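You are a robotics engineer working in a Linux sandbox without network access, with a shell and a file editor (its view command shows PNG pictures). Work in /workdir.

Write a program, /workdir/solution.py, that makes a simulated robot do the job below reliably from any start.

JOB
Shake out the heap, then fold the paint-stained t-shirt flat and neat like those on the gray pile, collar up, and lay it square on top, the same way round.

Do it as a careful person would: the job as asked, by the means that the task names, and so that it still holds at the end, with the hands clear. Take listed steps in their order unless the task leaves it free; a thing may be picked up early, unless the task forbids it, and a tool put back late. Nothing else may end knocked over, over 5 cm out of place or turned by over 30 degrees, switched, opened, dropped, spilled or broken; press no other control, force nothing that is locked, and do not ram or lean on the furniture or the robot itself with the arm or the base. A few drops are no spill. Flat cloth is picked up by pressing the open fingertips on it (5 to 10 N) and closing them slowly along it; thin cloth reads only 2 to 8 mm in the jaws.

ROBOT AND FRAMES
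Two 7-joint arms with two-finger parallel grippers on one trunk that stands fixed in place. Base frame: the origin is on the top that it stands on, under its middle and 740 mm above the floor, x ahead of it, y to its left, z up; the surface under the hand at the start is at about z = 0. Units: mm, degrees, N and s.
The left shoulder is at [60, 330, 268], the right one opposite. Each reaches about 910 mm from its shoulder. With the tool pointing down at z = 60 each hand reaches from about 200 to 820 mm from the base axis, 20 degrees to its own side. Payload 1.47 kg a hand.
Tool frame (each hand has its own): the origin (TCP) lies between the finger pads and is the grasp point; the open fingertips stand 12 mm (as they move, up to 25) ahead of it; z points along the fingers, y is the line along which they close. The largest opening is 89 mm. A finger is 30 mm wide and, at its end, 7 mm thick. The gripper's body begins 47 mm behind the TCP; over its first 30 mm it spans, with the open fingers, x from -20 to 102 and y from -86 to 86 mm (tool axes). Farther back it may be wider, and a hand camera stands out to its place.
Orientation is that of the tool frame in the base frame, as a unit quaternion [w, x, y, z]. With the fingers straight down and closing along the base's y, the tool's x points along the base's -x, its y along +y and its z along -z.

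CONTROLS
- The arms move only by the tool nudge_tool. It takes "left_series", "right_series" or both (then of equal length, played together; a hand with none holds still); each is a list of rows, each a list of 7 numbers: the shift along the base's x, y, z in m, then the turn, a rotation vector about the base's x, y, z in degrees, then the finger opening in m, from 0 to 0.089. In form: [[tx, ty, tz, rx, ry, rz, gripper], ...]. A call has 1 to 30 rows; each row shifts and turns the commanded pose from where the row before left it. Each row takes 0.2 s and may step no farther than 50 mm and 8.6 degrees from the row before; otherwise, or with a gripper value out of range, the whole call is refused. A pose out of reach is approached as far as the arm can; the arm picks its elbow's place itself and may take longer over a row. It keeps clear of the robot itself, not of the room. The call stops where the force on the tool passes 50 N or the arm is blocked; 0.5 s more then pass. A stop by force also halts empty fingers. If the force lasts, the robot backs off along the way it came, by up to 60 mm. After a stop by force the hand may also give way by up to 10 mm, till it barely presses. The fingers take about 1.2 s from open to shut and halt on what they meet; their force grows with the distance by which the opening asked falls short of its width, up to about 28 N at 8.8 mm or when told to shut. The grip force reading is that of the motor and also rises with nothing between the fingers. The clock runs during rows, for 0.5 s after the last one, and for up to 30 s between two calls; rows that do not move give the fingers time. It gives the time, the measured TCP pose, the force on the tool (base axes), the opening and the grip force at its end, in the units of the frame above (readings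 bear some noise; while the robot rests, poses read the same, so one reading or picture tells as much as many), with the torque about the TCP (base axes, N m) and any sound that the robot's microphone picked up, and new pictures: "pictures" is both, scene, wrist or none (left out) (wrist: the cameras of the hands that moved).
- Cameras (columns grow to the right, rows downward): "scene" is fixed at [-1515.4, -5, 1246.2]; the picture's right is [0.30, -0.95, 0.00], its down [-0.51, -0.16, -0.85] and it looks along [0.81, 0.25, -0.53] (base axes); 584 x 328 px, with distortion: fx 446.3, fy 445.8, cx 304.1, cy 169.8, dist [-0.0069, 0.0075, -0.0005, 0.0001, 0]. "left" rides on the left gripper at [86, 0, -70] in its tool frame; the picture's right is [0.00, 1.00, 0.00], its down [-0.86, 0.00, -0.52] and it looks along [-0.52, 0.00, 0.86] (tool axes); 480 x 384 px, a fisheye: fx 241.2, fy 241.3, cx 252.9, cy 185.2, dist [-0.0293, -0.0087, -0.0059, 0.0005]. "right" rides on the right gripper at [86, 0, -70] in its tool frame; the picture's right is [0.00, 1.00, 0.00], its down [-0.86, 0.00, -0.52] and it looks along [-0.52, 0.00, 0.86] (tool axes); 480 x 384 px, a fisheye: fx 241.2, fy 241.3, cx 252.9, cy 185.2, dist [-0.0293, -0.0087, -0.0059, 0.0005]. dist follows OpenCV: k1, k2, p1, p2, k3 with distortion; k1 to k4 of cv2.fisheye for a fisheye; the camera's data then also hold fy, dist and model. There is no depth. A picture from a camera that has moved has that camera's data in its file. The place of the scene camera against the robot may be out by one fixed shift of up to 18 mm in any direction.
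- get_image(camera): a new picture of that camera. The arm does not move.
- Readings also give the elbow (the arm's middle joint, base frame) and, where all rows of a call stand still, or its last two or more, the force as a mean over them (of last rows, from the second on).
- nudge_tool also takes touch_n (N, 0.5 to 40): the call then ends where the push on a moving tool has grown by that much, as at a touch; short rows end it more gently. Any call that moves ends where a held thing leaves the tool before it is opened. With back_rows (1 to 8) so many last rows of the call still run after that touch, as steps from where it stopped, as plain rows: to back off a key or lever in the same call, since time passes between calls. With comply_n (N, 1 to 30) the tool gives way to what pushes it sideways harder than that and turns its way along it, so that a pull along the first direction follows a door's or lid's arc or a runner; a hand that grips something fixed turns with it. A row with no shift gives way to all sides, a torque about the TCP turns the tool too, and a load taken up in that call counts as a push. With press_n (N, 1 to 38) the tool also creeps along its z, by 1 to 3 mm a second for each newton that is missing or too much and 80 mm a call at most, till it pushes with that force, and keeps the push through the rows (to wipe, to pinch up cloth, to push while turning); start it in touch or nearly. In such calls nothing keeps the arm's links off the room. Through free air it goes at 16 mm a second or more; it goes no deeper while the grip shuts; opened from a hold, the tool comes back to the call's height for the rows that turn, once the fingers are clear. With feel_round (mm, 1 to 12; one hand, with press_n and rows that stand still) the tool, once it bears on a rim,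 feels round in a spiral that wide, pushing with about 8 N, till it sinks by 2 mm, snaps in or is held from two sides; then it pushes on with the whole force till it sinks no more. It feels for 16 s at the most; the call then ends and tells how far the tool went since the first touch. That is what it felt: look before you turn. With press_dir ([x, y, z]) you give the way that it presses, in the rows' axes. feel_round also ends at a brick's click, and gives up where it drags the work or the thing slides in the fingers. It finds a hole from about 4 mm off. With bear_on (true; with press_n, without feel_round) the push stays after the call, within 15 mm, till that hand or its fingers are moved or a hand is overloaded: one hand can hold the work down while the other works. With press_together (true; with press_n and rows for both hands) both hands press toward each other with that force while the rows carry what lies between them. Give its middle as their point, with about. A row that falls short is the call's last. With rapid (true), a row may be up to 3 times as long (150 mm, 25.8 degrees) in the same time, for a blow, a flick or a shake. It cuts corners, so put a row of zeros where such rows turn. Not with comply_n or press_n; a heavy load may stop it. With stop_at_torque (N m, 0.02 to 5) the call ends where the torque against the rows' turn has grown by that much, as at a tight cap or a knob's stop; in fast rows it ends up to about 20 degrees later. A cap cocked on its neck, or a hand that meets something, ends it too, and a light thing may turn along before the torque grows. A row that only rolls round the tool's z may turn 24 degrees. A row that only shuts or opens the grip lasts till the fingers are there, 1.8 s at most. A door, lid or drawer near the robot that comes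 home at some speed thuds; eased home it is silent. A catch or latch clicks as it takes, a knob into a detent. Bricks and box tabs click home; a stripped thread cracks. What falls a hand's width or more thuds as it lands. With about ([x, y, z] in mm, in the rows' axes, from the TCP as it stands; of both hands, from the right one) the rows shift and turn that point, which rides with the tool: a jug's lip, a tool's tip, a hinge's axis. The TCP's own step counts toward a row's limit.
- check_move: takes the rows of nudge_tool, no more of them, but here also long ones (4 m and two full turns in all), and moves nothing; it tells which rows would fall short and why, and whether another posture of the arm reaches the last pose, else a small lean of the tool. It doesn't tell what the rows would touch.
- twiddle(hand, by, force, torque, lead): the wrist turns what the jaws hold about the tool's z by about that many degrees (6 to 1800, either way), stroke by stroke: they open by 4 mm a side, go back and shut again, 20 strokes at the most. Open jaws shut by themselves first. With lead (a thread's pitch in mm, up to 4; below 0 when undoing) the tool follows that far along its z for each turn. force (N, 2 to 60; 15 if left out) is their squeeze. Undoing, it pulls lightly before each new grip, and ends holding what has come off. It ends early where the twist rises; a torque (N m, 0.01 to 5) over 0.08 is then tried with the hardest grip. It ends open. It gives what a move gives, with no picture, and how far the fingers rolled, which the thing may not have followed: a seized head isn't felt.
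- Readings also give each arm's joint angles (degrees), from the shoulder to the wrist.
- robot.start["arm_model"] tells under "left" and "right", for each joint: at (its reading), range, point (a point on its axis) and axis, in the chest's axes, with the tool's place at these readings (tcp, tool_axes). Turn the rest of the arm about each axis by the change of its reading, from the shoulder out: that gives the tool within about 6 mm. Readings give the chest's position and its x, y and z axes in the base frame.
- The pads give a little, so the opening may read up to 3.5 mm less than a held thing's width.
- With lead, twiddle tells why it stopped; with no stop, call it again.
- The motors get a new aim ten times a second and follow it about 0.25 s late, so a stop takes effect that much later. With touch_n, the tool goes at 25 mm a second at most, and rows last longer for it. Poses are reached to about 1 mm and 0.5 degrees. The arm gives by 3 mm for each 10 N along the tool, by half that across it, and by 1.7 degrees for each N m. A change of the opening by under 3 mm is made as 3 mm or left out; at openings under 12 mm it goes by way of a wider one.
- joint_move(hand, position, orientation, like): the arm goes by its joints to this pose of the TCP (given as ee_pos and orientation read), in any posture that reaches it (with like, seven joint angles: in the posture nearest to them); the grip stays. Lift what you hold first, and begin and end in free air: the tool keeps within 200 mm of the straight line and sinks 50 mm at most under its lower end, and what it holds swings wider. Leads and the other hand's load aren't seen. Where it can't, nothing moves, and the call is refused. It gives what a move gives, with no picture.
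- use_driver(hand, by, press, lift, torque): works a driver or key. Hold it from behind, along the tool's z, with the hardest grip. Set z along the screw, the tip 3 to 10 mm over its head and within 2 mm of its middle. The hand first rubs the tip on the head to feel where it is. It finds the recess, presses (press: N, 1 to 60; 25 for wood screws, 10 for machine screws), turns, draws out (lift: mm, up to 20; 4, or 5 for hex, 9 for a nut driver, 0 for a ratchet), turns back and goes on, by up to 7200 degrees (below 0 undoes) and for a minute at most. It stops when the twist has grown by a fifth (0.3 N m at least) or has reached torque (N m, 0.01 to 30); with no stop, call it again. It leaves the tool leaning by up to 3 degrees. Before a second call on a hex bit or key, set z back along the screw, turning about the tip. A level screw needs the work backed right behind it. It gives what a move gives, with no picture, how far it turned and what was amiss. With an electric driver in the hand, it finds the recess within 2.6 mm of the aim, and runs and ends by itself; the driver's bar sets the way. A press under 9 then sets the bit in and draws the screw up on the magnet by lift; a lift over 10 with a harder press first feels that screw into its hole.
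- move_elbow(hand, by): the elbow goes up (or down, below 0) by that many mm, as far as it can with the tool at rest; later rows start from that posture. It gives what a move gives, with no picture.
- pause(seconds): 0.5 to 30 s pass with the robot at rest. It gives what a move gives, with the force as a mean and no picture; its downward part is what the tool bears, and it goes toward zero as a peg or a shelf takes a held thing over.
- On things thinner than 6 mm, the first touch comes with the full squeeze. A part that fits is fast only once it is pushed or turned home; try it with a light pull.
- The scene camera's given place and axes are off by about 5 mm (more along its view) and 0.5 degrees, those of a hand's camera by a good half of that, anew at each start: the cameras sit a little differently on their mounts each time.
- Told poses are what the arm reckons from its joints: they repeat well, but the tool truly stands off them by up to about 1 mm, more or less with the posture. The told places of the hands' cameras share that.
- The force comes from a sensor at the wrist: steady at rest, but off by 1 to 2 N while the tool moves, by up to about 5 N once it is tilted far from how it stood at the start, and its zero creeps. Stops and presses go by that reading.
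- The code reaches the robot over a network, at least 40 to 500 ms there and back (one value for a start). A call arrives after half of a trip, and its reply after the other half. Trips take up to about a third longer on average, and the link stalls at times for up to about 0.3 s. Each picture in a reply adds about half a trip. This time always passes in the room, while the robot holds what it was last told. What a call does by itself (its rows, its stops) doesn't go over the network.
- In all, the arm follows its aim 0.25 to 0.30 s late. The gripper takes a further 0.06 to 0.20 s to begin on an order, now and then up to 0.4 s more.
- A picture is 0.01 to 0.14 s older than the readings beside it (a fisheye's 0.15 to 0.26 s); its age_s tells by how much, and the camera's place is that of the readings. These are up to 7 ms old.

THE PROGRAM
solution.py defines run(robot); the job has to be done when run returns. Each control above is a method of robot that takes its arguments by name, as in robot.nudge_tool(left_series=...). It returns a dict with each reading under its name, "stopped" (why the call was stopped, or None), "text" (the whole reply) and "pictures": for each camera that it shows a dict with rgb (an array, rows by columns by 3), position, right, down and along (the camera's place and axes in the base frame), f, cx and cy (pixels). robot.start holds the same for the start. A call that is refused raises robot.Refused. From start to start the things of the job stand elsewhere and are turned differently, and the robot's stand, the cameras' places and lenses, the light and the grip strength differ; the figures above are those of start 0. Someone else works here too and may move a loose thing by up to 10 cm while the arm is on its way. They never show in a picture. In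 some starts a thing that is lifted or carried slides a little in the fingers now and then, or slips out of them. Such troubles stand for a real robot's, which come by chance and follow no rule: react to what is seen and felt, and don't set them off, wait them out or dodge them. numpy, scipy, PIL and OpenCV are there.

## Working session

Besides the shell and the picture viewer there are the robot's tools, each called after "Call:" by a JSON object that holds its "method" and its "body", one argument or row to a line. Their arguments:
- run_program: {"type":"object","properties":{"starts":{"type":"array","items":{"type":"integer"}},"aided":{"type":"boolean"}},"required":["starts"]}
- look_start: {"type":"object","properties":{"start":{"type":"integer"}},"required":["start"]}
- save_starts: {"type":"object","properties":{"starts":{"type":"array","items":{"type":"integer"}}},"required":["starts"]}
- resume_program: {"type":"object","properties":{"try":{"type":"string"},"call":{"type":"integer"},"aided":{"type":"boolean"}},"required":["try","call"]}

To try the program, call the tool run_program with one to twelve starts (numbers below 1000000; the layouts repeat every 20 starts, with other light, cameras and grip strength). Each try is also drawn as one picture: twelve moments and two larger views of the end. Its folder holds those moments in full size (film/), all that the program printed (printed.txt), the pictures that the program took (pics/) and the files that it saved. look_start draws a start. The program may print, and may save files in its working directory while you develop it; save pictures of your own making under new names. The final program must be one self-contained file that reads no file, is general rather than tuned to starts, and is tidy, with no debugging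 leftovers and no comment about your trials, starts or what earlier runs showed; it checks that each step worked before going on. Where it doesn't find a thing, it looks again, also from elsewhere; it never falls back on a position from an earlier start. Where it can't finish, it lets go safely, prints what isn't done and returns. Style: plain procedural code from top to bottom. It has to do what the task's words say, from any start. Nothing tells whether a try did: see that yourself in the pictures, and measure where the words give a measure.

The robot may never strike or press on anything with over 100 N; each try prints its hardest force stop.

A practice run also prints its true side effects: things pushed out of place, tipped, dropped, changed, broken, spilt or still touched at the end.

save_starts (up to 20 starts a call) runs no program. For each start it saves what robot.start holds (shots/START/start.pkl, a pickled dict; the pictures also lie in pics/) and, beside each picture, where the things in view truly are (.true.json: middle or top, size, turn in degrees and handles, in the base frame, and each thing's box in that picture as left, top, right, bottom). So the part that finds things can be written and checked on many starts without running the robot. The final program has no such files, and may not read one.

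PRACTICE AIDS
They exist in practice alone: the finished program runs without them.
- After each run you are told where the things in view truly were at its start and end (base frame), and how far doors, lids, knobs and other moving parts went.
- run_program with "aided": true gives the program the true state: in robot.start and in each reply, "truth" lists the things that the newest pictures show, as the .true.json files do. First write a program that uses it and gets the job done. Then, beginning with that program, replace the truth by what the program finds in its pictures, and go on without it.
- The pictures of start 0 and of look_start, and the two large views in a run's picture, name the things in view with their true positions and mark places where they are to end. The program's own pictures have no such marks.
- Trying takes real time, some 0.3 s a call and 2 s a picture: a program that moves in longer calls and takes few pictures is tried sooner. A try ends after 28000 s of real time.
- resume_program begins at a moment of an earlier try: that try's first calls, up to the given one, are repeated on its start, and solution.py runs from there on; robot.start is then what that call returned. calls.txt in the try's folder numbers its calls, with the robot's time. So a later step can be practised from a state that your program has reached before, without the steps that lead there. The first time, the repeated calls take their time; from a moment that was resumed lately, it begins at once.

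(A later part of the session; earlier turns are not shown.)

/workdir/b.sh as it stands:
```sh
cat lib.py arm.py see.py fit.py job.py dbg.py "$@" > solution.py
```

```bash
cd /workdir && cat lib.py arm.py dbg.py
```

```text
"""Shake out the t-shirt, fold it and lay it on the pile.

A pose is [x, y, z of the fingertips, heading of the hand camera's side, lean toward x, lean toward y, grip].
A fit is the place of the flat shirt: [x, y of the hem's middle, bearing from hem to collar].
"""
import cv2
import numpy as np
from scipy.ndimage import minimum_filter1d
from scipy.optimize import least_squares
from scipy.spatial.transform import Rotation as Rot
from scipy.stats import theilslopes

HANDS = ('left', 'right')
OTHER = {'left': 'right', 'right': 'left'}
SIDE = {'left': 1.0, 'right': -1.0}
SHOULDER = {hand: np.array([60.0, 330 * SIDE[hand], 268]) for hand in HANDS}
REACH = 914.0
WALL = -500.0
MAST = np.array([[48.0, 0, 0], [-190, 0, 830]])
LEANS = np.array(sorted(((x, y) for x in np.arange(-100, 101, 2.5) for y in np.arange(-100, 101, 2.5)), key=np.linalg.norm))
S = {}


class Trouble(Exception):
    """A step did not work."""


# ---------------------------------------------------------------- poses

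def unit(degrees):
    return np.array([np.cos(np.radians(degrees)), np.sin(np.radians(degrees))])


def bearing(vector):
    return float(np.degrees(np.arctan2(vector[1], vector[0])))


def wrap(degrees, period=360.0):
    return (degrees + period / 2) % period - period / 2


def handy(hand, place):
    """The heading at which the wrist is in the middle of its range."""
    return bearing(np.asarray(place[:2]) - SHOULDER[hand][:2])


def tip(opening):
    """How far the fingertips stand ahead of the TCP."""
    return np.interp(opening, [0, 30, 50, 70, 89], [25, 24.5, 22, 18, 12])


def turn_of(pose):
    heading, x, y = np.asarray(pose, float).T[3:6]
    return Rot.from_rotvec(np.array([y, -x, 0 * x]).T, degrees=True) * Rot.from_rotvec(180 * np.array([*unit(heading / 2), 0 * x]).T, degrees=True)


def tcp_of(pose):
    return pose[..., :3] - turn_of(pose).apply([0, 0, 1]) * tip(pose[..., 6:])


def lean_for(hand, place, wanted=(0, 0)):
    """The lean nearest to the wanted one at which the arm is neither stretched nor cramped."""
    leans = LEANS + wanted
    size = np.radians(np.linalg.norm(leans, axis=1, keepdims=True))
    axes = np.hstack([np.radians(leans) * np.sinc(size / np.pi), -np.cos(size)])
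    wrist = np.asarray(place) - SHOULDER[hand] - 272 * axes
    aside = wrist - axes * (wrist * axes).sum(1, keepdims=True)
    wrist -= 76 * aside / (np.linalg.norm(aside, axis=1, keepdims=True) + 1e-9)
    span, out = np.linalg.norm(wrist, axis=1), wrist[:, :2] @ unit(handy(hand, place))
    amiss = np.maximum.reduce([span - np.interp(place[2], [60, 200], [615, 575]), 235 - span, 120 - out - (hand == 'left') * np.clip(place[2] - 400, 0, 200)])
    return leans[np.argmax(amiss <= max(0, amiss.min() + 4))]


def measured(hand):
    w, x, y, z = S['reply'][hand + '_orientation']
    return np.array(S['reply'][hand + '_ee_pos'], float), Rot.from_quat([x, y, z, w])


def joints(hand):
    return np.array(S['reply'][hand + '_joint angles'], float)


def width(hand):
    return S['reply'][hand + '_gripper_width']


def holds(hand):
    return S['pose'][hand][6] == 0 and width(hand) > 0.8


def take_readings(hand):
    """Let the measured pose be the commanded one."""
    place, turn = S['aim'][hand] = measured(hand)
    pose, z = S['pose'][hand], turn.apply([0, 0, 1])
    lean = np.degrees(np.arccos(np.clip(-z[2], -1, 1))) * unit(bearing(z))
    heading = bearing((Rot.from_rotvec([-lean[1], lean[0], 0], degrees=True) * turn).apply([1, 0, 0]))
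    pose[:6] = [*place + tip(pose[6]) * z, pose[3] + wrap(heading - pose[3]), *lean]


def begin(robot):
    S.update(robot=robot, reply=robot.start, pose={}, aim={}, chest=np.array(robot.start['chest position'], float))
    S['arms'] = {h: {k: np.array(v, float) for k, v in robot.start['arm_model'][h].items()} for h in HANDS}
    for hand in HANDS:
        S['arms'][hand]['axis'] /= np.linalg.norm(S['arms'][hand]['axis'], axis=1, keepdims=True)
        heading = handy(hand, measured(hand)[0]) + SIDE[hand] * joints(hand)[6]
        S['pose'][hand] = np.array([0, 0, 0, heading, 0, 0, 0 if width(hand) < 20 else width(hand)], float)
        take_readings(hand)
    dbg_begin(robot)  #D


# ---------------------------------------------------------------- keeping the elbows off the wall and the mast

def cross(a, b):
    return a[..., [1, 2, 0]] * b[..., [2, 0, 1]] - a[..., [2, 0, 1]] * b[..., [1, 2, 0]]


def chain(hand, q):
    """Tool place and axes, and each joint's point and axis, at the joint angles q (one posture or several)."""
    model = S['arms'][hand]
    angles, spin = np.radians(q - model['at'])[..., None, None], cross(np.eye(3), model['axis'][:, None])
    owns = np.eye(3) + np.sin(angles) * spin + (1 - np.cos(angles)) * (spin @ spin)
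    turn, place, points, axes = np.eye(3), model['point'][0] + S['chest'] + 0 * q[..., :3], [], []
    for k, link in enumerate(np.diff([*model['point'], model['tcp']], axis=0)):
        turn = turn @ owns[..., k, :, :]
        points.append(place)
        axes.append(turn @ model['axis'][k])
        place = place + turn @ link
    return place, turn @ model['tool_axes'].T, np.stack(points, -2), np.stack(axes, -2)


def follow(hand, postures, goal, aim, swing=0.0):
    """One step of least joint motion toward a tool pose, as the arm takes it; swing moves the elbow aside meanwhile."""
    place, turn, points, axes = chain(hand, postures)
    error = np.hstack([goal - place, 150 * cross(turn.transpose(0, 2, 1), aim.T).sum(1)])
    error *= np.minimum(1, 60 / (np.linalg.norm(error, axis=1, keepdims=True) + 1e-9))
    effects = np.concatenate([cross(axes, place[:, None] - points), 300 * axes], 2)
    change = np.degrees(effects @ np.linalg.solve(effects.transpose(0, 2, 1) @ effects + 200 * np.eye(6), error[..., None]))[..., 0]
    if np.any(swing):
        idle = np.linalg.svd(effects)[0][..., -1]
        drift = (idle[:, :3, None] * cross(axes[:, :3], points[:, 3:4] - points[:, :3])).sum(1)
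        change += idle * (swing * np.sign((drift * cross(points[:, 4] - points[:, 0], points[:, 3] - points[:, 0])).sum(1)))[:, None]
    return np.clip(postures + change, *S['arms'][hand]['range'].T), points, axes


def clearance(hand, postures, points, axes):
    """How far elbow, forearm and wrist stay from the wall, the mast and the other arm's side, and the rolling joints from their stops."""
    elbow, wrist = points[:, 3], points[:, 4]
    bulge = elbow + 115 * SIDE[hand] * axes[:, 3]
    beads = np.array([bulge, bulge + 0.4 * (wrist - bulge), elbow, (elbow + wrist) / 2, wrist])
    along = (MAST[1] - MAST[0]) / np.linalg.norm(MAST[1] - MAST[0])
    room = np.minimum(beads[..., 1] - WALL, np.linalg.norm(cross(beads - MAST[0], along), axis=2) - 30) - np.array([[20], [30], [55], [55], [80]])
    own_side = SIDE[hand] * elbow[:, 1] - np.clip(0.5 * SIDE[hand] * wrist[:, 1] - 60, -100, 100)
    return np.minimum.reduce([room.min(0), own_side, 2 * (S['arms'][hand]['range'][::2, 1] - np.abs(postures[:, ::2])).min(1)])


def keep_clear(hand, poses, least):
    """Swing the elbow aside if these poses would bring the arm near something; False if no posture leaves the least room."""
    poses = np.array(poses)
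    way = np.r_[0, np.cumsum(np.maximum(np.linalg.norm(np.diff(poses[:, :3], axis=0), axis=1), 4 * np.linalg.norm(np.diff(poses[:, 3:6], axis=0), axis=1)) + 1e-3)]
    fine = np.array([np.interp(np.linspace(0, way[-1], int(way[-1] / 22) + 2), way, column) for column in poses.T]).T
    goals, aims = tcp_of(fine), turn_of(fine).as_matrix()
    swings, own = np.arange(-30, 31), 30
    postures = np.tile(joints(hand), (len(swings), 1))
    for share in [0.3] * 12 + [0]:
        postures, points, axes = follow(hand, postures, goals[0], aims[0], share * swings)
    ahead, gaps, heights, now = postures, np.inf, points[:, 3, 2], clearance(hand, postures, points, axes)
    for goal, aim in zip([*goals[1:], goals[-1]], [*aims[1:], aims[-1]]):
        last, (ahead, points, axes) = ahead, follow(hand, ahead, goal, aim)
        gaps = np.minimum(gaps, clearance(hand, last, points, axes))
    gaps = minimum_filter1d(gaps, 3)
    if gaps[own] > 10:
        return True
    scores, steady = np.full(len(swings), -np.inf), {}
    for k, swing in enumerate(swings):
        passed = np.linspace(own, k, abs(swing) + 1).astype(int)
        rises = np.diff(heights[passed])
        steady[k] = (rises > 1.2).all() or (rises < -1.2).all()
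        if (steady[k] or poses[0, 2] > 110) and now[passed].min() > min(now[own], 8) - 3:
            scores[k] = min(gaps[k], 28) - 0.15 * abs(postures[k, 0]) - 0.2 * abs(swing) - 3 * (swing != 0)
    best = scores.argmax()
    if gaps[best] < 10: print('   TIGHT', hand, np.round(gaps[[own, best]]), np.round(poses[0]), np.round(poses[-1]))  #D
    if gaps[best] < least or best == own:
        return gaps[best] >= least
    if steady[best]:
        S['reply'] = S['robot'].move_elbow(hand=hand, by=float(heights[best] - heights[own]))
    else:
        place, turn = S['aim'][hand]
        S['reply'] = S['robot'].joint_move(hand=hand, position=place.tolist(), orientation=np.roll(turn.as_quat(), 1).tolist(), like=postures[best].tolist())
    dbg_keep(S['reply'])  #D
    print('   swivel', hand, swings[best], np.round(gaps[[own, best]]), 'elbow' if steady[best] else 'joint', 'j1', round(postures[best, 0]), 'err', np.abs(joints(hand) - postures[best]).max().round())  #D
    return True


# ---------------------------------------------------------------- moving

def at(place=None, heading=None, lean=None, grip=None, z=None, rows=1):
    """A waypoint. What is left out stays, but at a new place the hand stands upright if it can."""
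    x, y, height = (None,) * 3 if place is None else (*place, None)[:3]
    if lean is None:
        lean = (None, None) if place is None else (0, 0)
    return np.array([x, y, height if z is None else z, heading, *lean, grip], float), rows


def poses_along(paths, step):
    """The pose after each row for hands that go through their waypoints side by side."""
    poses = {hand: [S['pose'][hand]] for hand in paths}
    for k in range(max(map(len, paths.values()))):
        goals, rows = {}, 1
        for hand, path in paths.items():
            (given, least), here = path[k] if k < len(path) else at(), poses[hand][-1]
            goal = goals[hand] = np.where(np.isnan(given), here, given)
            if not np.isnan(given[:6]).all():
                goal[:3] -= (goal[:3] - SHOULDER[hand]) * max(0, 1 - REACH / np.linalg.norm(goal[:3] - SHOULDER[hand]))
                goal[3] = np.clip(goal[3], handy(hand, goal) - 160, handy(hand, goal) + 160)
                goal[4:6] = lean_for(hand, goal[:3], goal[4:6])
            rows = max(rows, least, int(np.ceil(max(np.linalg.norm(goal[:3] - here[:3]) / step, np.linalg.norm(goal[3:6] - here[3:6]) / 14))))
        for hand in paths:
            poses[hand] += list(np.linspace(poses[hand][-1], goals[hand], rows + 1)[1:])
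    return poses


def row_to(hand, pose):
    place, turn = S['aim'][hand]
    shift, spin = tcp_of(pose) - place, (turn_of(pose) * turn.inv()).as_rotvec(degrees=True)
    shift *= min(1, 149.5 / (np.linalg.norm(shift) + 1e-9))
    spin *= min(1, 25.6 / (np.linalg.norm(spin) + 1e-9))
    if np.linalg.norm(shift) < 0.02 and np.linalg.norm(spin) < 0.01:
        shift, spin = np.zeros(3), np.zeros(3)
    S['pose'][hand], S['aim'][hand] = pose.copy(), (place + shift, Rot.from_rotvec(spin, degrees=True) * turn)
    return [*map(float, shift / 1000), *map(float, spin), float(np.clip(pose[6], 0, 89)) / 1000]


def play(poses):
    """Send the rows to these poses, in parts if they are many or need more than one posture."""
    rows = len(next(iter(poses.values()))) - 1
    if rows > 30 or not all(keep_clear(hand, poses[hand], 8 if rows > 4 else -10) for hand in poses):
        if rows <= 4:
            raise Trouble('an arm has no room')
        play({hand: part[:rows // 2 + 1] for hand, part in poses.items()})
        play({hand: part[rows // 2:] for hand, part in poses.items()})
        return
    series = {hand + '_series': [row_to(hand, pose) for pose in part[1:]] for hand, part in poses.items()}
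    reply = S['reply'] = S['robot'].nudge_tool(rapid=True, **series)
    dbg_keep(reply)  #D
    if reply['stopped'] or 'out of reach' in reply['text']:
        dbg_off()  #D
        for hand, part in poses.items():
            S['pose'][hand][6] = 0 if width(hand) < 15 and 0 in (part[0][6], part[-1][6]) else width(hand)
            take_readings(hand)
        if reply['stopped'] or any(np.linalg.norm((S['pose'][hand] - part[-1])[[0, 1, 2, 6]]) > 12 for hand, part in poses.items()):
            raise Trouble(reply['stopped'] or 'a hand fell short')


def move(paths, step=80.0):
    """Take the hands through their waypoints, at most step mm in a row."""
    play(poses_along(paths, step))


def move_holding(paths, step=80.0):
    move(paths, step)
    if not all(holds(hand) for hand in paths):
        raise Trouble('the shirt slipped out')


def both(*pairs):
    """Paths for both hands from (left, right) pairs of waypoints."""
    return {hand: [pair[k] for pair in pairs] for k, hand in enumerate(HANDS)}


def shake(hands, stroke, times):
    paths = {}
    for hand in hands:
        place, lean = S['pose'][hand][:3], S['pose'][hand][4:6]
        paths[hand] = [at(place + stroke, lean=lean), at(), at(place, lean=lean), at()] * times + [at()]
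    move_holding(paths, 145)


def fingers_at(point, level, heading, lean, opening):
    """A waypoint at which the fingers' lowest edge is at that level."""
    axes = turn_of([0, 0, 0, heading, *lean]).as_matrix()
    return at((*point, level + 13 * abs(axes[2, 0]) + (opening / 2 + 3) * abs(axes[2, 1])), heading, lean, opening)


def pinch_path(hand, point, heading, opening=60.0, level=0.0, outward=(0, 0), lean=(0, 0), above=120.0):
    """Press the open fingertips on the cloth and close them along it. With outward, the inner finger stays at the point."""
    lean = lean_for(hand, (*point, level + 5), lean)

    def fingers(gap, height=0.0):
        return fingers_at(point + np.multiply(outward, gap / 2), level + height, heading, lean, gap)
    return [fingers(opening, h) for h in (above, 30, 8, 0, 0)] + [fingers(gap) for gap in np.linspace(opening, 0, 8)[1:]] + [at(rows=3)]


def release_path(hand, level, away):
    """Let go of an edge that has been set down, and leave upward and along away, so that it falls that way."""
    place, heading, lean = S['pose'][hand][:2], S['pose'][hand][3], S['pose'][hand][4:6]
    steps = (6, 0, 12), (12, 0, 24), (18, 0, 36), (18, 0, 36), (40, 14, 36), (60, 110, 36)
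    return [fingers_at(place + shift * np.asarray(away), level + rise, heading, lean, gap) for shift, rise, gap in steps]




import time, json, traceback
WALL_CAP = 5700
_print = print


def print(*a, **k):
    with open('out.txt', 'a') as f:
        _print(*a, file=f)


def dbg_begin(robot):
    S.update(t0=time.time(), calls=-1)
    dbg_keep(robot.start)


def dbg_log(tag=''):
    r = S['reply']
    print('%s #%d t=%.1f wall=%.0f' % (tag, S['calls'], r['t'], time.time() - S['t0']), *[
        '| %s %s w=%.1f ff=%.0f F=%s' % (h[0], np.round(S['pose'][h][:3]).astype(int).tolist(), width(h), r[h + '_finger_force'], np.round(r[h + '_wrist_force'], 1).tolist()) for h in HANDS])


class Enough(Exception):
    pass


def dbg_keep(reply):
    if time.time() - S['t0'] > WALL_CAP:
        raise Enough()
    S['calls'] += 1
    with open('log.jsonl', 'a') as f:
        f.write(json.dumps(dict({k: v for k, v in reply.items() if k != 'pictures'}, call=S['calls'], shots=list(reply.get('pictures') or []), pose={h: S['pose'][h].tolist() for h in HANDS}), default=str) + '\n')
    for t in reply.get('truth', []):
        if 'paint' in t['name'] and reply.get('pictures'):
            new = np.array(t['own_corners'] + [t['neck']], float)
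            if 'shown' not in S or np.abs(new - S['shown']).max() > 4:
                a, b, c = new[:3, :2]
                print('   truth #%d' % S['calls'], np.round(new).astype(int).tolist(), 'open', t['lies_open'], 'top', t['top_z'], 'up' if (b - a)[0] * (c - b)[1] > (b - a)[1] * (c - b)[0] else 'down')
            S['truth'], S['shown'] = t, new


def dbg_off():
    dbg_log('   OFF')
    print([l for l in S['reply']['text'].split('\n') if 'reach' in l or 'stop' in l])


def dbg_scene():
    dbg_keep(S['robot'].get_image(camera='scene'))


def dbg_draw(view, name, marks=(), lines=()):
    im = np.clip(view['image'] * 1.25, 0, 255).astype(np.uint8)
    cv2.drawContours(im, cv2.findContours(view['cloth'].astype(np.uint8), cv2.RETR_EXTERNAL, cv2.CHAIN_APPROX_NONE)[0], -1, (0, 255, 0), 1)
    for p in marks:
        cv2.circle(im, tuple(int(v) for v in cell_of(p[:2])), 4, (255, 0, 0), -1)
    for l in lines:
        cv2.polylines(im, [np.round(cell_of(l)).astype(np.int32)], True, (255, 255, 0), 1)
    if 'truth' in S:
        for p, t in zip(S['truth']['own_corners'] + [S['truth']['neck']], 'HHSSN'):
            cv2.putText(im, t, tuple(int(v) for v in cell_of(p[:2]) + [-4, 4]), 0, 0.4, (0, 0, 255) if p[2] < 60 else (0, 255, 255), 1)
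    cv2.imwrite('d%03d_%s.png' % (S['calls'], name), im[:, :, ::-1])


job_run = run


def run(robot):
    try:
        job_run(robot)
    except Enough:
        print('TIME CAP')
    except Exception:
        print(traceback.format_exc())
    _print(open('out.txt').read()[-300:])
```

```bash
cd /workdir && cat see.py fit.py
```

```text
# ---------------------------------------------------------------- seeing

CELL = 2.0
PILE_TOP = 48.0
FAR, NEAR, LEFT, RIGHT = 700.0, 60.0, 780.0, -520.0
GX, GY = np.meshgrid(np.arange(FAR, NEAR, -CELL), np.arange(LEFT, RIGHT, -CELL), indexing='ij')
TABLE = (GX < 668) & (GY > -484) & (GY < 738) & ~((GX < 250) & (GY > 605))


def cell_of(points):
    points = np.asarray(points, float)
    return np.stack([(LEFT - points[..., 1]) / CELL, (FAR - points[..., 0]) / CELL], -1)


def place_of(cells):
    cells = np.asarray(cells, float)
    return np.stack([FAR - cells[..., 1] * CELL, LEFT - cells[..., 0] * CELL], -1)


def disc(radius):
    size = 2 * int(round(radius / CELL)) + 1
    return cv2.getStructuringElement(cv2.MORPH_ELLIPSE, (size, size))


def morph(mask, how, radius):
    return cv2.morphologyEx(mask.astype(np.uint8), how, disc(radius)) > 0


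def polygon(points):
    mask = np.zeros(GX.shape, np.uint8)
    cv2.fillPoly(mask, [np.round(cell_of(points) * 8).astype(np.int32)], 1, shift=3)
    return mask > 0


def project(pic, points):
    """Pixels of points in a fisheye picture, and their angles from its axis."""
    d = (points - np.array(pic['position'])) @ np.array([pic['right'], pic['down'], pic['along']]).T
    across = np.hypot(d[..., 0], d[..., 1]) + 1e-9
    angle = np.arctan2(across, d[..., 2])
    scale = angle * np.polyval(list(pic['dist'])[::-1] + [1], np.minimum(angle, 1.3) ** 2) / across
    return pic['f'] * scale * d[..., 0] + pic['cx'], pic['fy'] * scale * d[..., 1] + pic['cy'], angle


def robot_pixels(pic, hand):
    """Where the robot itself may show in the picture of that hand's camera."""
    mask = np.zeros(pic['rgb'].shape[:2], np.uint8)
    mask[312:] = 1
    place, turned = measured(hand)
    half = width(hand) / 2
    for side in (-1, 1):
        corners = [(x, side * y, z) for x in (-17, 17) for y, z in ((half - 3, tip(2 * half) + 3), (half + 10, tip(2 * half) + 3), (half - 3, -45), (half + 22, -20), (half + 48, -45))]
        u, v, _ = project(pic, place + turned.apply(corners))
        cv2.fillConvexPoly(mask, cv2.convexHull(np.c_[u, v].astype(np.int32)), 1)
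    mask = cv2.dilate(mask, np.ones((7, 7), np.uint8))
    limbs = [((40, 0, 0), (30, 0, 100), 55), (*MAST, 30)]
    for h in HANDS:
        tcp, turn, points, axes = chain(h, joints(h))
        limbs += [(points[0] * [1, 1, 0], points[0], 72), (points[0], points[3], 95)]
        if h != hand:
            body = tcp - 85 * turn[:, 2] + 30 * turn[:, 0]
            limbs += [(points[3], points[4], 125), (points[4], body, 95), (body, tcp - 15 * turn[:, 2], 45 + width(h) / 2)]
    for a, b, radius in limbs:
        beads = np.linspace(a, b, 12)
        for u, v, angle, distance in zip(*project(pic, beads), np.linalg.norm(beads - pic['position'], axis=1)):
            if angle < 1.5 and distance > radius:
                cv2.circle(mask, (int(u), int(v)), int(pic['f'] * np.arcsin(radius / distance) * 1.1), 1, -1)
    return mask


def top_view(pic, z=0.0):
    """The picture as a map of the level z, and where that map is good."""
    u, v, angle = project(pic, np.dstack([GX, GY, np.full_like(GX, z)]))
    u, v = u.astype(np.float32), v.astype(np.float32)
    image = cv2.remap(pic['rgb'].astype(np.float32), u, v, cv2.INTER_LINEAR)
    hidden = cv2.remap(pic['robot'], u, v, cv2.INTER_NEAREST, borderValue=1) > 0
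    return image, ~hidden & (angle < 0.97) & (v > 2)


def not_wood(image, seen):
    """What lacks the table's brown."""
    tone = np.log(cv2.GaussianBlur(image, (0, 0), 1.0) + 4)
    brown = 0.5 * tone[..., 0] + tone[..., 1] - 1.5 * tone[..., 2]
    values = brown[seen & TABLE]
    wood = np.median(values[values > np.percentile(values, 96) - 0.15])
    return (brown < wood - 0.22) & seen & TABLE


def pieces(mask, least):
    """The connected parts of at least that area (mm2), holes filled, largest first."""
    contours = [c for c in cv2.findContours(mask.astype(np.uint8), cv2.RETR_EXTERNAL, cv2.CHAIN_APPROX_NONE)[0] if cv2.contourArea(c) * CELL ** 2 >= least]
    return [cv2.drawContours(np.zeros(GX.shape, np.uint8), [c], -1, 1, -1) > 0 for c in sorted(contours, key=cv2.contourArea, reverse=True)]


def shot(hand):
    reply = S['robot'].get_image(camera=hand)
    dbg_keep(reply)  #D
    pic = reply['pictures'][hand]
    pic['robot'] = robot_pixels(pic, hand)
    return pic


def points_of(mask):
    return np.c_[GX[mask], GY[mask]]


def box_corners(box):
    """Corners of a box [x, y, bearing, length, width]."""
    return box[:2] + np.array([[1, 1], [1, -1], [-1, -1], [-1, 1]]) * box[3:] / 2 @ np.array([unit(box[2]), unit(box[2] + 90)])


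def find_pile(pic):
    """The box round the pile's top, its bearing pointing away from the robot."""
    view, seen = top_view(pic, PILE_TOP)
    for piece in pieces(morph(not_wood(view, seen), cv2.MORPH_OPEN, 36), 70000):
        corners = cv2.boxPoints(cv2.minAreaRect(points_of(piece).astype(np.float32))).astype(float)
        short, long = sorted([corners[1] - corners[0], corners[2] - corners[1]], key=np.linalg.norm)
        box = np.array([*corners.mean(0), wrap(bearing(long), 180), np.linalg.norm(long), np.linalg.norm(short)])
        if 320 < box[3] < 420 and 250 < box[4] < 330:
            return box
    return None


def pile_shadow(pic, margin=12):
    """The part of the table's map that the pile covers or hides."""
    eye = np.array(pic['position'])
    corners = box_corners(S['pile'])
    spread = np.vstack([corners, eye[:2] + (corners - eye[:2]) * eye[2] / (eye[2] - PILE_TOP)])
    return morph(polygon(cv2.convexHull(spread.astype(np.float32))[:, 0]), cv2.MORPH_DILATE, margin)


def see_shirt(pics, z=3.0):
    """Maps of the shirt on the table from these pictures: image, cloth, and where the answer is known."""
    image, gray, known = np.zeros(GX.shape + (3,), np.float32), np.zeros(GX.shape, bool), np.zeros(GX.shape, bool)
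    slant = np.full(GX.shape, np.inf)
    for pic in pics:
        view, seen = top_view(pic, z)
        x, y, height = pic['position']
        mine, other = np.hypot(GX - x, GY - y) / height, not_wood(view, seen)
        free = seen & TABLE & ~pile_shadow(pic)
        if (other & free).sum() > 500:
            view *= 150 / np.median(view[other & free], 0)
        new = free & (mine < slant)
        image[new | (seen & ~known)], gray[new], slant[new] = view[new | (seen & ~known)], other[new], mine[new]
        known |= new
    spots = S['spots'] & known
    known &= ~spots
    share = cv2.GaussianBlur((gray & known).astype(np.float32), (0, 0), 6) / (cv2.GaussianBlur(known.astype(np.float32), (0, 0), 6) + 1e-6)
    found = pieces(morph(gray & (known | (spots & (share > 0.5))), cv2.MORPH_OPEN, 4), 2500)
    found = [f for f in found if morph(f, cv2.MORPH_ERODE, 14).any()]
    cloth = np.any(found, 0) if found else np.zeros(GX.shape, bool)
    return dict(image=image, cloth=cloth, known=known)


def look(hands=HANDS, z=3.0):
    return see_shirt([shot(hand) for hand in hands], z)


def ribs(view, zone):
    """The bearing of the knit's ribs, which run from hem to collar; None where the cloth is too crumpled to show them."""
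    inside = morph(view['cloth'] & zone, cv2.MORPH_ERODE, 10).astype(np.float32)
    tone = np.log(view['image'].sum(2) + 12)
    fine = np.clip(tone - cv2.GaussianBlur(tone, (0, 0), 2.5), -0.02, 0.02) * cv2.GaussianBlur(inside, (0, 0), 2)
    power = cv2.GaussianBlur(np.fft.fftshift(np.abs(np.fft.fft2(fine, (768, 768))) ** 2).astype(np.float32), (0, 0), 2)
    across, waves = unit(np.arange(180.0)), 768 * CELL / np.arange(10, 16, 0.2)
    polar = cv2.remap(power, np.float32(384 + np.outer(across[0], waves)), np.float32(384 - np.outer(across[1], waves)), cv2.INTER_LINEAR)
    strength = (polar / (np.median(polar, 0) + 1e-9)).max(1)
    print('   ribs', strength.argmax(), round(float(strength.max())))  #D
    return float(strength.argmax()) if strength.max() > 60 else None


# ---------------------------------------------------------------- the shirt's pattern

HALF = [(0, 0), (238, 0), (241, 408), (286, 392), (375, 517), (207, 622), (95, 659), (74, 682), (45, 671), (0, 667)]
OUTLINE = np.array(HALF + [(-u, v) for u, v in HALF[-2:0:-1]], float)


def on_shirt(fit, points):
    """Table places of points (across, from the hem up) of the shirt's pattern; across grows to the right of its axis."""
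    points = np.asarray(points, float)
    return fit[:2] + points[..., :1] * unit(fit[2] - 90) + points[..., 1:] * unit(fit[2])


def in_pattern(fit, points):
    return (np.asarray(points, float) - fit[:2]) @ np.array([unit(fit[2] - 90), unit(fit[2])]).T


def gaps_to(outline, points):
    """Distances of points from a closed outline."""
    edges = np.roll(outline, -1, 0) - outline
    offsets = points[:, None] - outline
    share = np.clip((offsets * edges).sum(2) / (edges ** 2).sum(1), 0, 1)
    return np.linalg.norm(offsets - share[..., None] * edges, axis=2).min(1)


def rim_of(view, zone):
    """Points of the cloth's rim that are well inside the zone."""
    cells = np.vstack([c[:, 0] for c in cv2.findContours(view['cloth'].astype(np.uint8), cv2.RETR_EXTERNAL, cv2.CHAIN_APPROX_NONE)[0]])
    return place_of(cells[morph(zone, cv2.MORPH_ERODE, 4)[cells[:, 1], cells[:, 0]]])


def fit_shirt(view, zone, angles=range(0, 360, 4)):
    """Where the flat pattern matches the cloth in the zone: [x, y of the hem's middle, axis], and the area amiss."""
    zone = zone & view['known']
    votes = cv2.resize(((2.0 * view['cloth'] - 1) * zone).astype(np.float32), None, fx=0.25, fy=0.25, interpolation=cv2.INTER_AREA)
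    votes, best = np.pad(votes, 80), (-np.inf,)
    for angle in angles:
        shape = on_shirt(np.array([0, 0, angle]), OUTLINE - [0, 330])
        stamp = cv2.fillPoly(np.zeros((105, 105), np.uint8), [np.round((52 - shape[:, ::-1] / (4 * CELL)) * 8).astype(np.int32)], 1, shift=3)
        _, score, _, corner = cv2.minMaxLoc(cv2.matchTemplate(votes, stamp.astype(np.float32), cv2.TM_CCORR))
        best = max(best, (score, angle, corner))
    fit = np.r_[place_of((np.array(best[2]) - 28) * 4 + 1.5) - 330 * unit(best[1]), best[1]]
    rim = rim_of(view, zone)[::3]
    if len(rim) > 10:
        fit = least_squares(lambda f: gaps_to(OUTLINE, in_pattern(f, rim)), fit, loss='cauchy', f_scale=5, x_scale=[1, 1, 0.2], max_nfev=25).x
    pattern = polygon(on_shirt(fit, OUTLINE))
    amiss = zone & ((view['cloth'] & ~morph(pattern, cv2.MORPH_DILATE, 14)) | (~view['cloth'] & morph(pattern, cv2.MORPH_ERODE, 14)))
    return fit, amiss.sum() * CELL ** 2


def stains(view):
    """The area of paint on the cloth's upper side."""
    inside = morph(view['cloth'], cv2.MORPH_ERODE, 16)
    tone = np.log(cv2.GaussianBlur(view['image'], (0, 0), 1.0) + 4)
    hue = tone - tone.mean(2, keepdims=True)
    return (morph(inside & (np.linalg.norm(hue - np.median(hue[inside], 0), axis=2) > 0.13), cv2.MORPH_OPEN, 2)).sum() * CELL ** 2
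```

```bash
cd /workdir && cat fall.sh && cat dry.py && cat fake.py && cat f2.py f3.py && ls runs | tail -20 && ls
```

```text
# sh fall.sh script starts... : runs the fake on these piles
f=$1; shift; sh b.sh dry.py
export OMP_NUM_THREADS=1 OPENBLAS_NUM_THREADS=1
echo "$@" | tr ' ' '\n' | xargs -P 2 -I{} sh -c "timeout 200 python $f {} > tmp/f_{}.txt 2>&1"
for s in "$@"; do echo == $s; tail -14 tmp/f_$s.txt | cut -c1-170; done


def dry_setup(script, pile=None, lifted=0):
    """Scripted perception, for runs without cloth."""
    global width, look, holds, ribs, fit_shirt, stains, dbg_draw, dbg_scene, dbg_end, pinch_path, find_pile, shot, tip_of, lies_square
    real_tip, real_pinch = tip_of, pinch_path
    it = {k: iter(v) for k, v in script.items()}
    def look(hands=HANDS, z=3):
        fit = layout() - [26, 0, 0] if z != 8 else np.array([458, max(layout()[1], -462), 94])
        cloth = polygon(on_shirt(fit, [(-126, 0), (126, 0), (126, 650), (74, 682), (0, 667), (-74, 682), (-126, 650)]))
        return dict(cloth=cloth, known=TABLE, image=np.zeros(GX.shape + (3,), np.float32))
    def tip_of(hand, cloth, direction, inset):
        p = np.array(next(it['tips']), float)
        return real_tip(hand, polygon([p, p - 150 * unit(direction + 35), p - 150 * unit(direction - 35)]), direction, inset)
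    holds = lambda hand: True
    lies_square = lambda a, b: True
    real_width = width
    width = lambda hand: max(3.5 + 3 * ('thin' in S), real_width(hand))
    ribs = lambda view, zone: next(it['ribs'])
    fit_shirt = lambda view, zone, angles: (layout() - [26, 0, 0], 0 if abs(angles[0] - 100) < 60 else 9000)
    faces = iter([0] * 2 + [900] * 99)
    stains = lambda view: next(faces)
    dbg_draw = dbg_scene = lambda *a, **k: None
    dbg_end = lambda: dbg_log('done')
    def pinch_path(hand, point, heading, opening=60.0, level=0.0, *a, **k):
        return real_pinch(hand, point, heading, opening, level + (lifted if np.hypot(point[0] - 230, point[1] - 40) < 200 else 0), *a, **k)
    if pile is not None:
        find_pile, shot = (lambda pic: np.array(pile, float)), (lambda hand: None)
        S['pile'] = np.array(pile, float)


"""Kinematic stand-in: runs rows through my IK model and reports misses and clearances."""
import pickle, numpy as np, importlib, sys
from scipy.spatial.transform import Rotation as Rot
def seg(a,b,c,d):
    t=np.linspace(0,1,12)[:,None]
    return np.linalg.norm((a+(b-a)*t)[:,None]-(c+(d-c)*t)[None],axis=2).min()
class Fake:
    class Refused(Exception): pass
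    def __init__(s,sol,start=0):
        s.sol=sol; s.start=pickle.load(open('/workdir/shots/%d/start.pkl'%start,'rb')); s.t=0
        s.q={h:np.array(s.start[h+'_joint angles'],float) for h in sol.HANDS}
        s.p={h:np.array(s.start[h+'_ee_pos'],float) for h in sol.HANDS}
        s.R={h:Rot.from_quat(np.roll(s.start[h+'_orientation'],-1)) for h in sol.HANDS}
        s.w={h:89. for h in sol.HANDS}; s.say=True; s.taut=470
    def ik(s,h,n=8):
        sol=s.sol; q=s.q[h]; lo,hi=sol.S['arms'][h]['range'].T; Rm=s.R[h].as_matrix()
        for _ in range(n):
            c,T,P,A=sol.chain(h,q)
            e=np.r_[s.p[h]-c,300*Rot.from_matrix(Rm@T.T).as_rotvec()]
            if np.linalg.norm(e)<0.3: break
            J=np.vstack([np.cross(A,c-P).T,300*A.T]); en=e*min(1,50/np.linalg.norm(e))
            for k in range(2):
                dq=np.degrees(J.T@np.linalg.solve(J@J.T+400*np.eye(6),en))
                bad=(q+dq<lo)|(q+dq>hi)
                if not bad.any(): break
                J[:,bad]=0
            q=np.clip(q+dq,lo,hi)
        v=np.abs(q-s.q[h]).max(); s.q[h]=q
        return np.linalg.norm(e),v
    def limbs(s,h):
        c,T,P,A=s.sol.chain(h,s.q[h]); z=T[:,2]; x=T[:,0]; y=T[:,1]; o=35+s.w[h]*.4
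        return [(P[0],P[3],60),(P[3],P[4],60),(P[3]+115*A[3]*s.sol.SIDE[h],P[4],38),(P[4],P[6],50),(P[6],c-90*z,45),(c-70*z-o*y,c-70*z+o*y,22),(c-70*z,c-70*z+80*x,28),(c-50*z,c+10*z,15+s.w[h]/2)]
    def reply(s):
        r=dict(t=s.t,stopped=None,text='',pictures={})
        for h in s.q:
            c,T,P,A=s.sol.chain(h,s.q[h]); ok=np.linalg.norm(c-s.p[h])<3
            r.update({h+'_ee_pos':(s.p[h] if ok else c).tolist(),h+'_orientation':np.roll(s.R[h].as_quat(),1).tolist(),h+'_joint angles':s.q[h].tolist(),h+'_gripper_width':max(s.w[h],4.3),h+'_finger_force':0,h+'_wrist_force':[0,max(0,0.2*(np.linalg.norm(s.p['left']-s.p['right'])-s.taut)),0],h+'_elbow':P[3].tolist()})
        return r
    def nudge_tool(s,left_series=None,right_series=None,**k):
        ser={h:v for h,v in (('left',left_series),('right',right_series)) if v}
        n=len(list(ser.values())[0]); miss={h:0 for h in ser}; sp={h:0 for h in ser}; arms=wall=mast=base=cramp=j7=1e9; which=()
        for i in range(n):
            for h,v in ser.items():
                q0=s.q[h]
                for sub in range(4):
                    s.p[h]=s.p[h]+np.array(v[i][:3])*250; s.R[h]=Rot.from_rotvec(np.array(v[i][3:6])/4,degrees=True)*s.R[h]; s.w[h]=v[i][6]*1000
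                    e,dv=s.ik(h)
                miss[h]=max(miss[h],e); sp[h]=max(sp[h],np.abs(s.q[h]-q0).max())
            L,R=s.limbs('left'),s.limbs('right')
            cramp=min(cramp,*[np.linalg.norm(l[0][0]-l[1][1]) for l in (L,R)]); j7=min(j7,*[175-abs(s.q[h][6]) for h in s.q])
            arms,which=min((arms,which),min((seg(a,b,c,d)-r1-r2,(i,j)) for i,(a,b,r1) in enumerate(L) for j,(c,d,r2) in enumerate(R)))
            wall=min(wall,min(min(a[1],b[1])-r+500+18 for a,b,r in R[:3]),min(min(a[1],b[1])-r+500 for a,b,r in R[3:]+L[3:]))
            mast=min(mast,min(seg(a,b,*s.sol.MAST)-r-22 for a,b,r in L+R))
            base=min(base,min(seg(a,b,np.array([60,y,0]),np.array([60,y,290]))-r-65 for a,b,r in L[3:]+R[3:] for y in (330,-330)))
        s.t+=n*.2+.7
        if s.say==True or (s.say and (max(miss.values())>3 or min(arms,wall,mast,base,cramp-205,j7+7)<10)): print('t=%.1f rows=%d'%(s.t,n),*['%s %s miss=%.0f v=%.0f'%(h[0],np.round(s.p[h]).astype(int).tolist(),miss[h],sp[h]) for h in ser],which,'arms=%.0f wall=%.0f mast=%.0f base=%.0f cramp=%.0f j7=%.0f'%(arms,wall,mast,base,cramp,j7), '  <<<<' if max(miss.values())>3 or min(arms,wall,mast,base,cramp-205,j7+7)<10 else '')
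        return s.reply()
    def joint_move(s,hand,like,**k):
        s.q[hand]=np.array(like); s.ik(hand); s.t+=1.5; return s.reply()
    def move_elbow(s,hand,by):
        sol=s.sol; Z=lambda q:sol.chain(hand,q)[2][3][2]; z=Z(s.q[hand])+by
        go=lambda w:sol.follow(hand,s.q[hand][None],s.p[hand],s.R[hand].as_matrix(),np.array([w*.7]))[0][0]
        way=max((1,-1),key=lambda w:Z(go(w))*np.sign(by))
        for _ in range(300):
            if (Z(s.q[hand])-z)*np.sign(by)>=0: break
            n=go(way)
            if (Z(n)-Z(s.q[hand]))*np.sign(by)<0: break
            s.q[hand]=n
        s.t+=1.5; return s.reply()
def load():
    import solution as sol
    sol.dbg_keep=lambda r:None; sol.dbg_log=lambda t='':print('   --',t); sol.print=print
    return sol
import fake, numpy as np, sys, json
sol=fake.load(); S=sol.S; st=int(sys.argv[1])
F=fake.Fake(sol,st)
T=json.load(open('shots/%d/pics/000_scene.true.json'%st))['things']; t=max((t for t in T if 'folded' in t['name']),key=lambda t:t['centre'][2])
sol.begin(F)
sol.dry_setup(dict(tips=[(360,60),(440,-70),(440,-100),(590,-230),(620,180)],ribs=[45,0,102]+[102]*9,stains=[900,0]),[*t['centre'][:2],t['yaw']-90,366,286])
sol.move({'left': sol.stand_at((400,330,490)), 'right': sol.stand_at((400, -100, 490))})
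F.say=True if len(sys.argv)>2 else 2
tauts=iter([650,600,500]); sp=sol.spread_and_shake
def sp2(): F.taut=next(tauts); sp()
sol.spread_and_shake=sp2
sol.shake_out(); F.taut=560; fit=sol.fold_sides()
sol.stack(*fit)
print('T',F.t)
import fake, numpy as np, sys, json
sol=fake.load(); S=sol.S; st=int(sys.argv[1])
F=fake.Fake(sol,st)
T=json.load(open('shots/%d/pics/000_scene.true.json'%st))['things']; t=max((t for t in T if 'folded' in t['name']),key=lambda t:t['centre'][2])
sol.begin(F); a=t['yaw']-90
sol.dry_setup(dict(ribs=[100]*9),[*(t['centre'][:2]+12*sol.unit(a)),a,353,283])
F.say=False; sol.dbg_log=lambda t='':None
sol.print=lambda *a: print(*a) if 'TIGHT' in a[0] or 'short' in a[0] or 'joint' in str(a) else None
sol.move({h: sol.stand_at(sol.STAND[h]) for h in sol.HANDS})
F.say=True if len(sys.argv)>2 else 2
F.taut=610; fit=sol.fold_sides()
sol.stack(*fit)
sol.holds=lambda h:h=='left'; sol.take_off_pile(); sol.put_down(); sol.move({'left': sol.stand_at((400, 330, 490)), 'right': sol.stand_at((400, -100, 490))})
015_start5
016_start5
017_start5
018_start5
019_start5
020_start5
021_start5
022_start5
023_start20
023_start21
023_start22
023_start23
023_start27
023_start28
023_start29
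023_start30
023_start31
023_start32
023_start33
023_start39
a1.py
act.py
arm.py
b.sh
dbg.py
dry.py
dry2.py
e.py
e007.py
e010.py
f1.py
f2.py
f3.py
f4.py
fake.py
fall.sh
fit.py
ikm.py
jl.py
job.py
kin.py
lib.py
lib0.py
mkstate.py
mont.py
off.py
old
pics
pv.py
r1.py
r2.py
r3.py
rp.py
runs
see.py
shots
show.py
solution.py
start0
state.py
t1.py
t10.py
t11.py
t12.py
t13.py
t14.py
t2.py
t3.py
t4.py
t5.py
t6.py
t7.py
t8.py
t9.py
tmp
v
vis.py
```

```bash
cd /workdir && cat off.py t14.py
```

```text
"""Offline replay of a try's pictures through the program's perception."""
import json, glob, pickle, numpy as np, cv2, vis, os
import solution as sol
from solution import S
class R: pass
sol.dbg_keep=lambda r:None; sol.print=print
def open_run(d,base=None):
    """Returns {call: pic}; base is the run whose first look is used."""
    if base: open_run(base)
    log=[json.loads(l) for l in open(d+'/log.jsonl')]
    st=int(d.split('start')[-1].split('_')[0]); r=R(); r.start=dict(log[0])
    if 'arm_model' not in r.start: r.start['arm_model']=pickle.load(open('/workdir/shots/%d/start.pkl'%(st%20),'rb'))['arm_model']
    sol.begin(r)
    files=sorted(f for f in glob.glob(d+'/pics/*.png') if not os.path.basename(f).startswith('000_') and 'scene' not in f)
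    ent=[e for e in log if e['call']>0 and e['shots'] and e['shots']!=['scene']]
    files=files[len(files)-len(ent):]; pics={}; last=log[0]; full={}
    for e in log:
        if 'left_joint angles' in e and not e['shots']: last=e
        full[e['call']]=last
    for f,e in zip(files,ent):
        p=vis.load(f); hand=e['shots'][0]; assert hand in f
        S['reply']=full[e['call']]; p['robot']=sol.robot_pixels(p,hand); p.update(hand=hand,call=e['call'],reply=S['reply'],file=f,pose=e['pose'])
        nxt=[t for x in log if x['call']>=e['call'] for t in x.get('truth',[]) if 'paint' in t['name']]
        p['truth']=nxt[0] if nxt else None
        pics[e['call']]=p
    if not base:
        it=iter(list(pics.values())); mv,sh=sol.move,sol.shot; sol.move=lambda *a,**k:None; sol.shot=lambda h:next(it); sol.first_look(); sol.move,sol.shot=mv,sh
    return pics
def view_at(pics,call,z=3):
    g=[p for c,p in pics.items() if c in (call-1,call)]
    v=sol.see_shirt(g,z); v['truth']=g[-1]['truth']; return v
def image(view,lines=(),marks=(),text=''):
    im=np.clip(view['image']*1.2,0,255).astype(np.uint8); truth=view.get('truth')
    cv2.drawContours(im,cv2.findContours(view['cloth'].astype(np.uint8),cv2.RETR_EXTERNAL,cv2.CHAIN_APPROX_NONE)[0],-1,(0,255,0),1)
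    for l in lines: cv2.polylines(im,[np.round(sol.cell_of(l)).astype(np.int32)],True,(255,255,0),1)
    for p in marks: cv2.circle(im,tuple(int(v) for v in sol.cell_of(np.array(p)[:2])),4,(255,0,0),-1)
    if truth:
        for p,t in zip(truth['own_corners']+[truth['neck']],'HHSSN'): cv2.putText(im,t,tuple(int(v) for v in sol.cell_of(p[:2])+[-4,4]),0,0.4,(0,0,255) if p[2]<60 else (0,255,255),1)
    cv2.putText(im,text,(2,314),0,0.45,(255,255,0),1)
    return im
def sheet(ims,cols=2,out='/workdir/v/m.png'):
    ims=list(ims)
    while len(ims)%cols: ims.append(np.zeros_like(ims[0]))
    vis.save(out,np.vstack([np.hstack(ims[i:i+cols]) for i in range(0,len(ims),cols)]))
import off,glob,os,numpy as np,re
sol,S=off.sol,off.S
for st in (20,21,22,23,27,28,29,30,31,32,33,39):
    d='runs/023_start%d'%st; pics=off.open_run(d)
    for f in sorted(glob.glob(d+'/d*laid.png')+glob.glob(d+'/d*held.png')):
        c=int(os.path.basename(f)[1:4])
        if 'held' in f and os.path.exists(f.replace('held','laid')): continue
        p=pics[c]; gap=np.linalg.norm(np.subtract(p['pose']['left'][:3],p['pose']['right'][:3]))
        if p['pose']['left'][2]<300: continue
        v=off.view_at(pics,c); zone=sol.across(sol.layout())>90
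        area=(v['cloth']&zone).sum()*4
        if area<5000: print(st,c,round(gap),'area',area); continue
        (fit,a),(_,r)=(sol.fit_shirt(v,zone,turn+np.arange(80,111,3)) for turn in (0,180))
        print(st,c,'ACC' if 'held' in f else '   ',round(gap),'area',area,np.round(fit),np.round(np.linalg.norm(fit[:2]-sol.layout()[:2])),a,r)
```

```bash
cd /workdir && sh b.sh && sed -i "s/files=files\[len(files)-len(ent):\];/files=files[len(files)-len(ent):] if base else files[:len(ent)];/" off.py && timeout 550 python t14.py 2>&1 | grep -v '^pile' | cut -c1-150
```

```text
20 28 414 area 0
20 81     414 area 118544 [ 638. -550.   91.] 256.0 4436.0 3040.0
21 58     486 area 70452 [ 385. -512.  101.] 65.0 12520.0 10688.0
21 89 ACC 469 area 83964 [ 319. -498.   90.] 96.0 1212.0 6880.0
22 30 452 area 0
22 81     456 area 53944 [ 221. -591.   80.] 198.0 3476.0 10864.0
23 30     495 area 15112 [ 122. -538.   83.] 308.0 0.0 204.0
23 57     466 area 29524 [ 134. -553.   76.] 301.0 0.0 7192.0
23 89     453 area 48904 [ 369. -538.  102.] 111.0 11812.0 11404.0
27 30     413 area 9784 [ 177. -772.   88.] 410.0 0.0 0.0
27 45     440 area 50780 [ 410. -427.  108.] 10.0 16892.0 13584.0
27 65     526 area 63592 [ 390. -478.  103.] 48.0 10688.0 16376.0
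27 91 ACC 522 area 72552 [ 334. -453.   96.] 80.0 524.0 3948.0
28 46 ACC 531 area 77660 [ 321. -453.   93.] 94.0 20.0 4352.0
29 83     365 area 89196 [ 377. -650.   83.] 223.0 6304.0 7192.0
29 102     532 area 50292 [ 273. -685.   85.] 290.0 4812.0 736.0
29 135     503 area 62736 [ 372. -475.  101.] 60.0 10708.0 11280.0
30 45 ACC 488 area 85420 [ 324. -484.   90.] 103.0 500.0 9420.0
31 30 509 area 0
31 68 536 area 0
32 62     469 area 65740 [ 369. -573.   99.] 103.0 8940.0 5560.0
32 93     477 area 65316 [ 260. -533.   87.] 134.0 0.0 10464.0
33 32 540 area 0
33 81     474 area 6976 [ -60. -449.   64.] 439.0 12.0 0.0
39 48 ACC 505 area 59356 [ 233. -525.   84.] 155.0 560.0 5936.0
39 117     500 area 59264 [ 342. -539.  100.] 77.0 6964.0 6592.0
```

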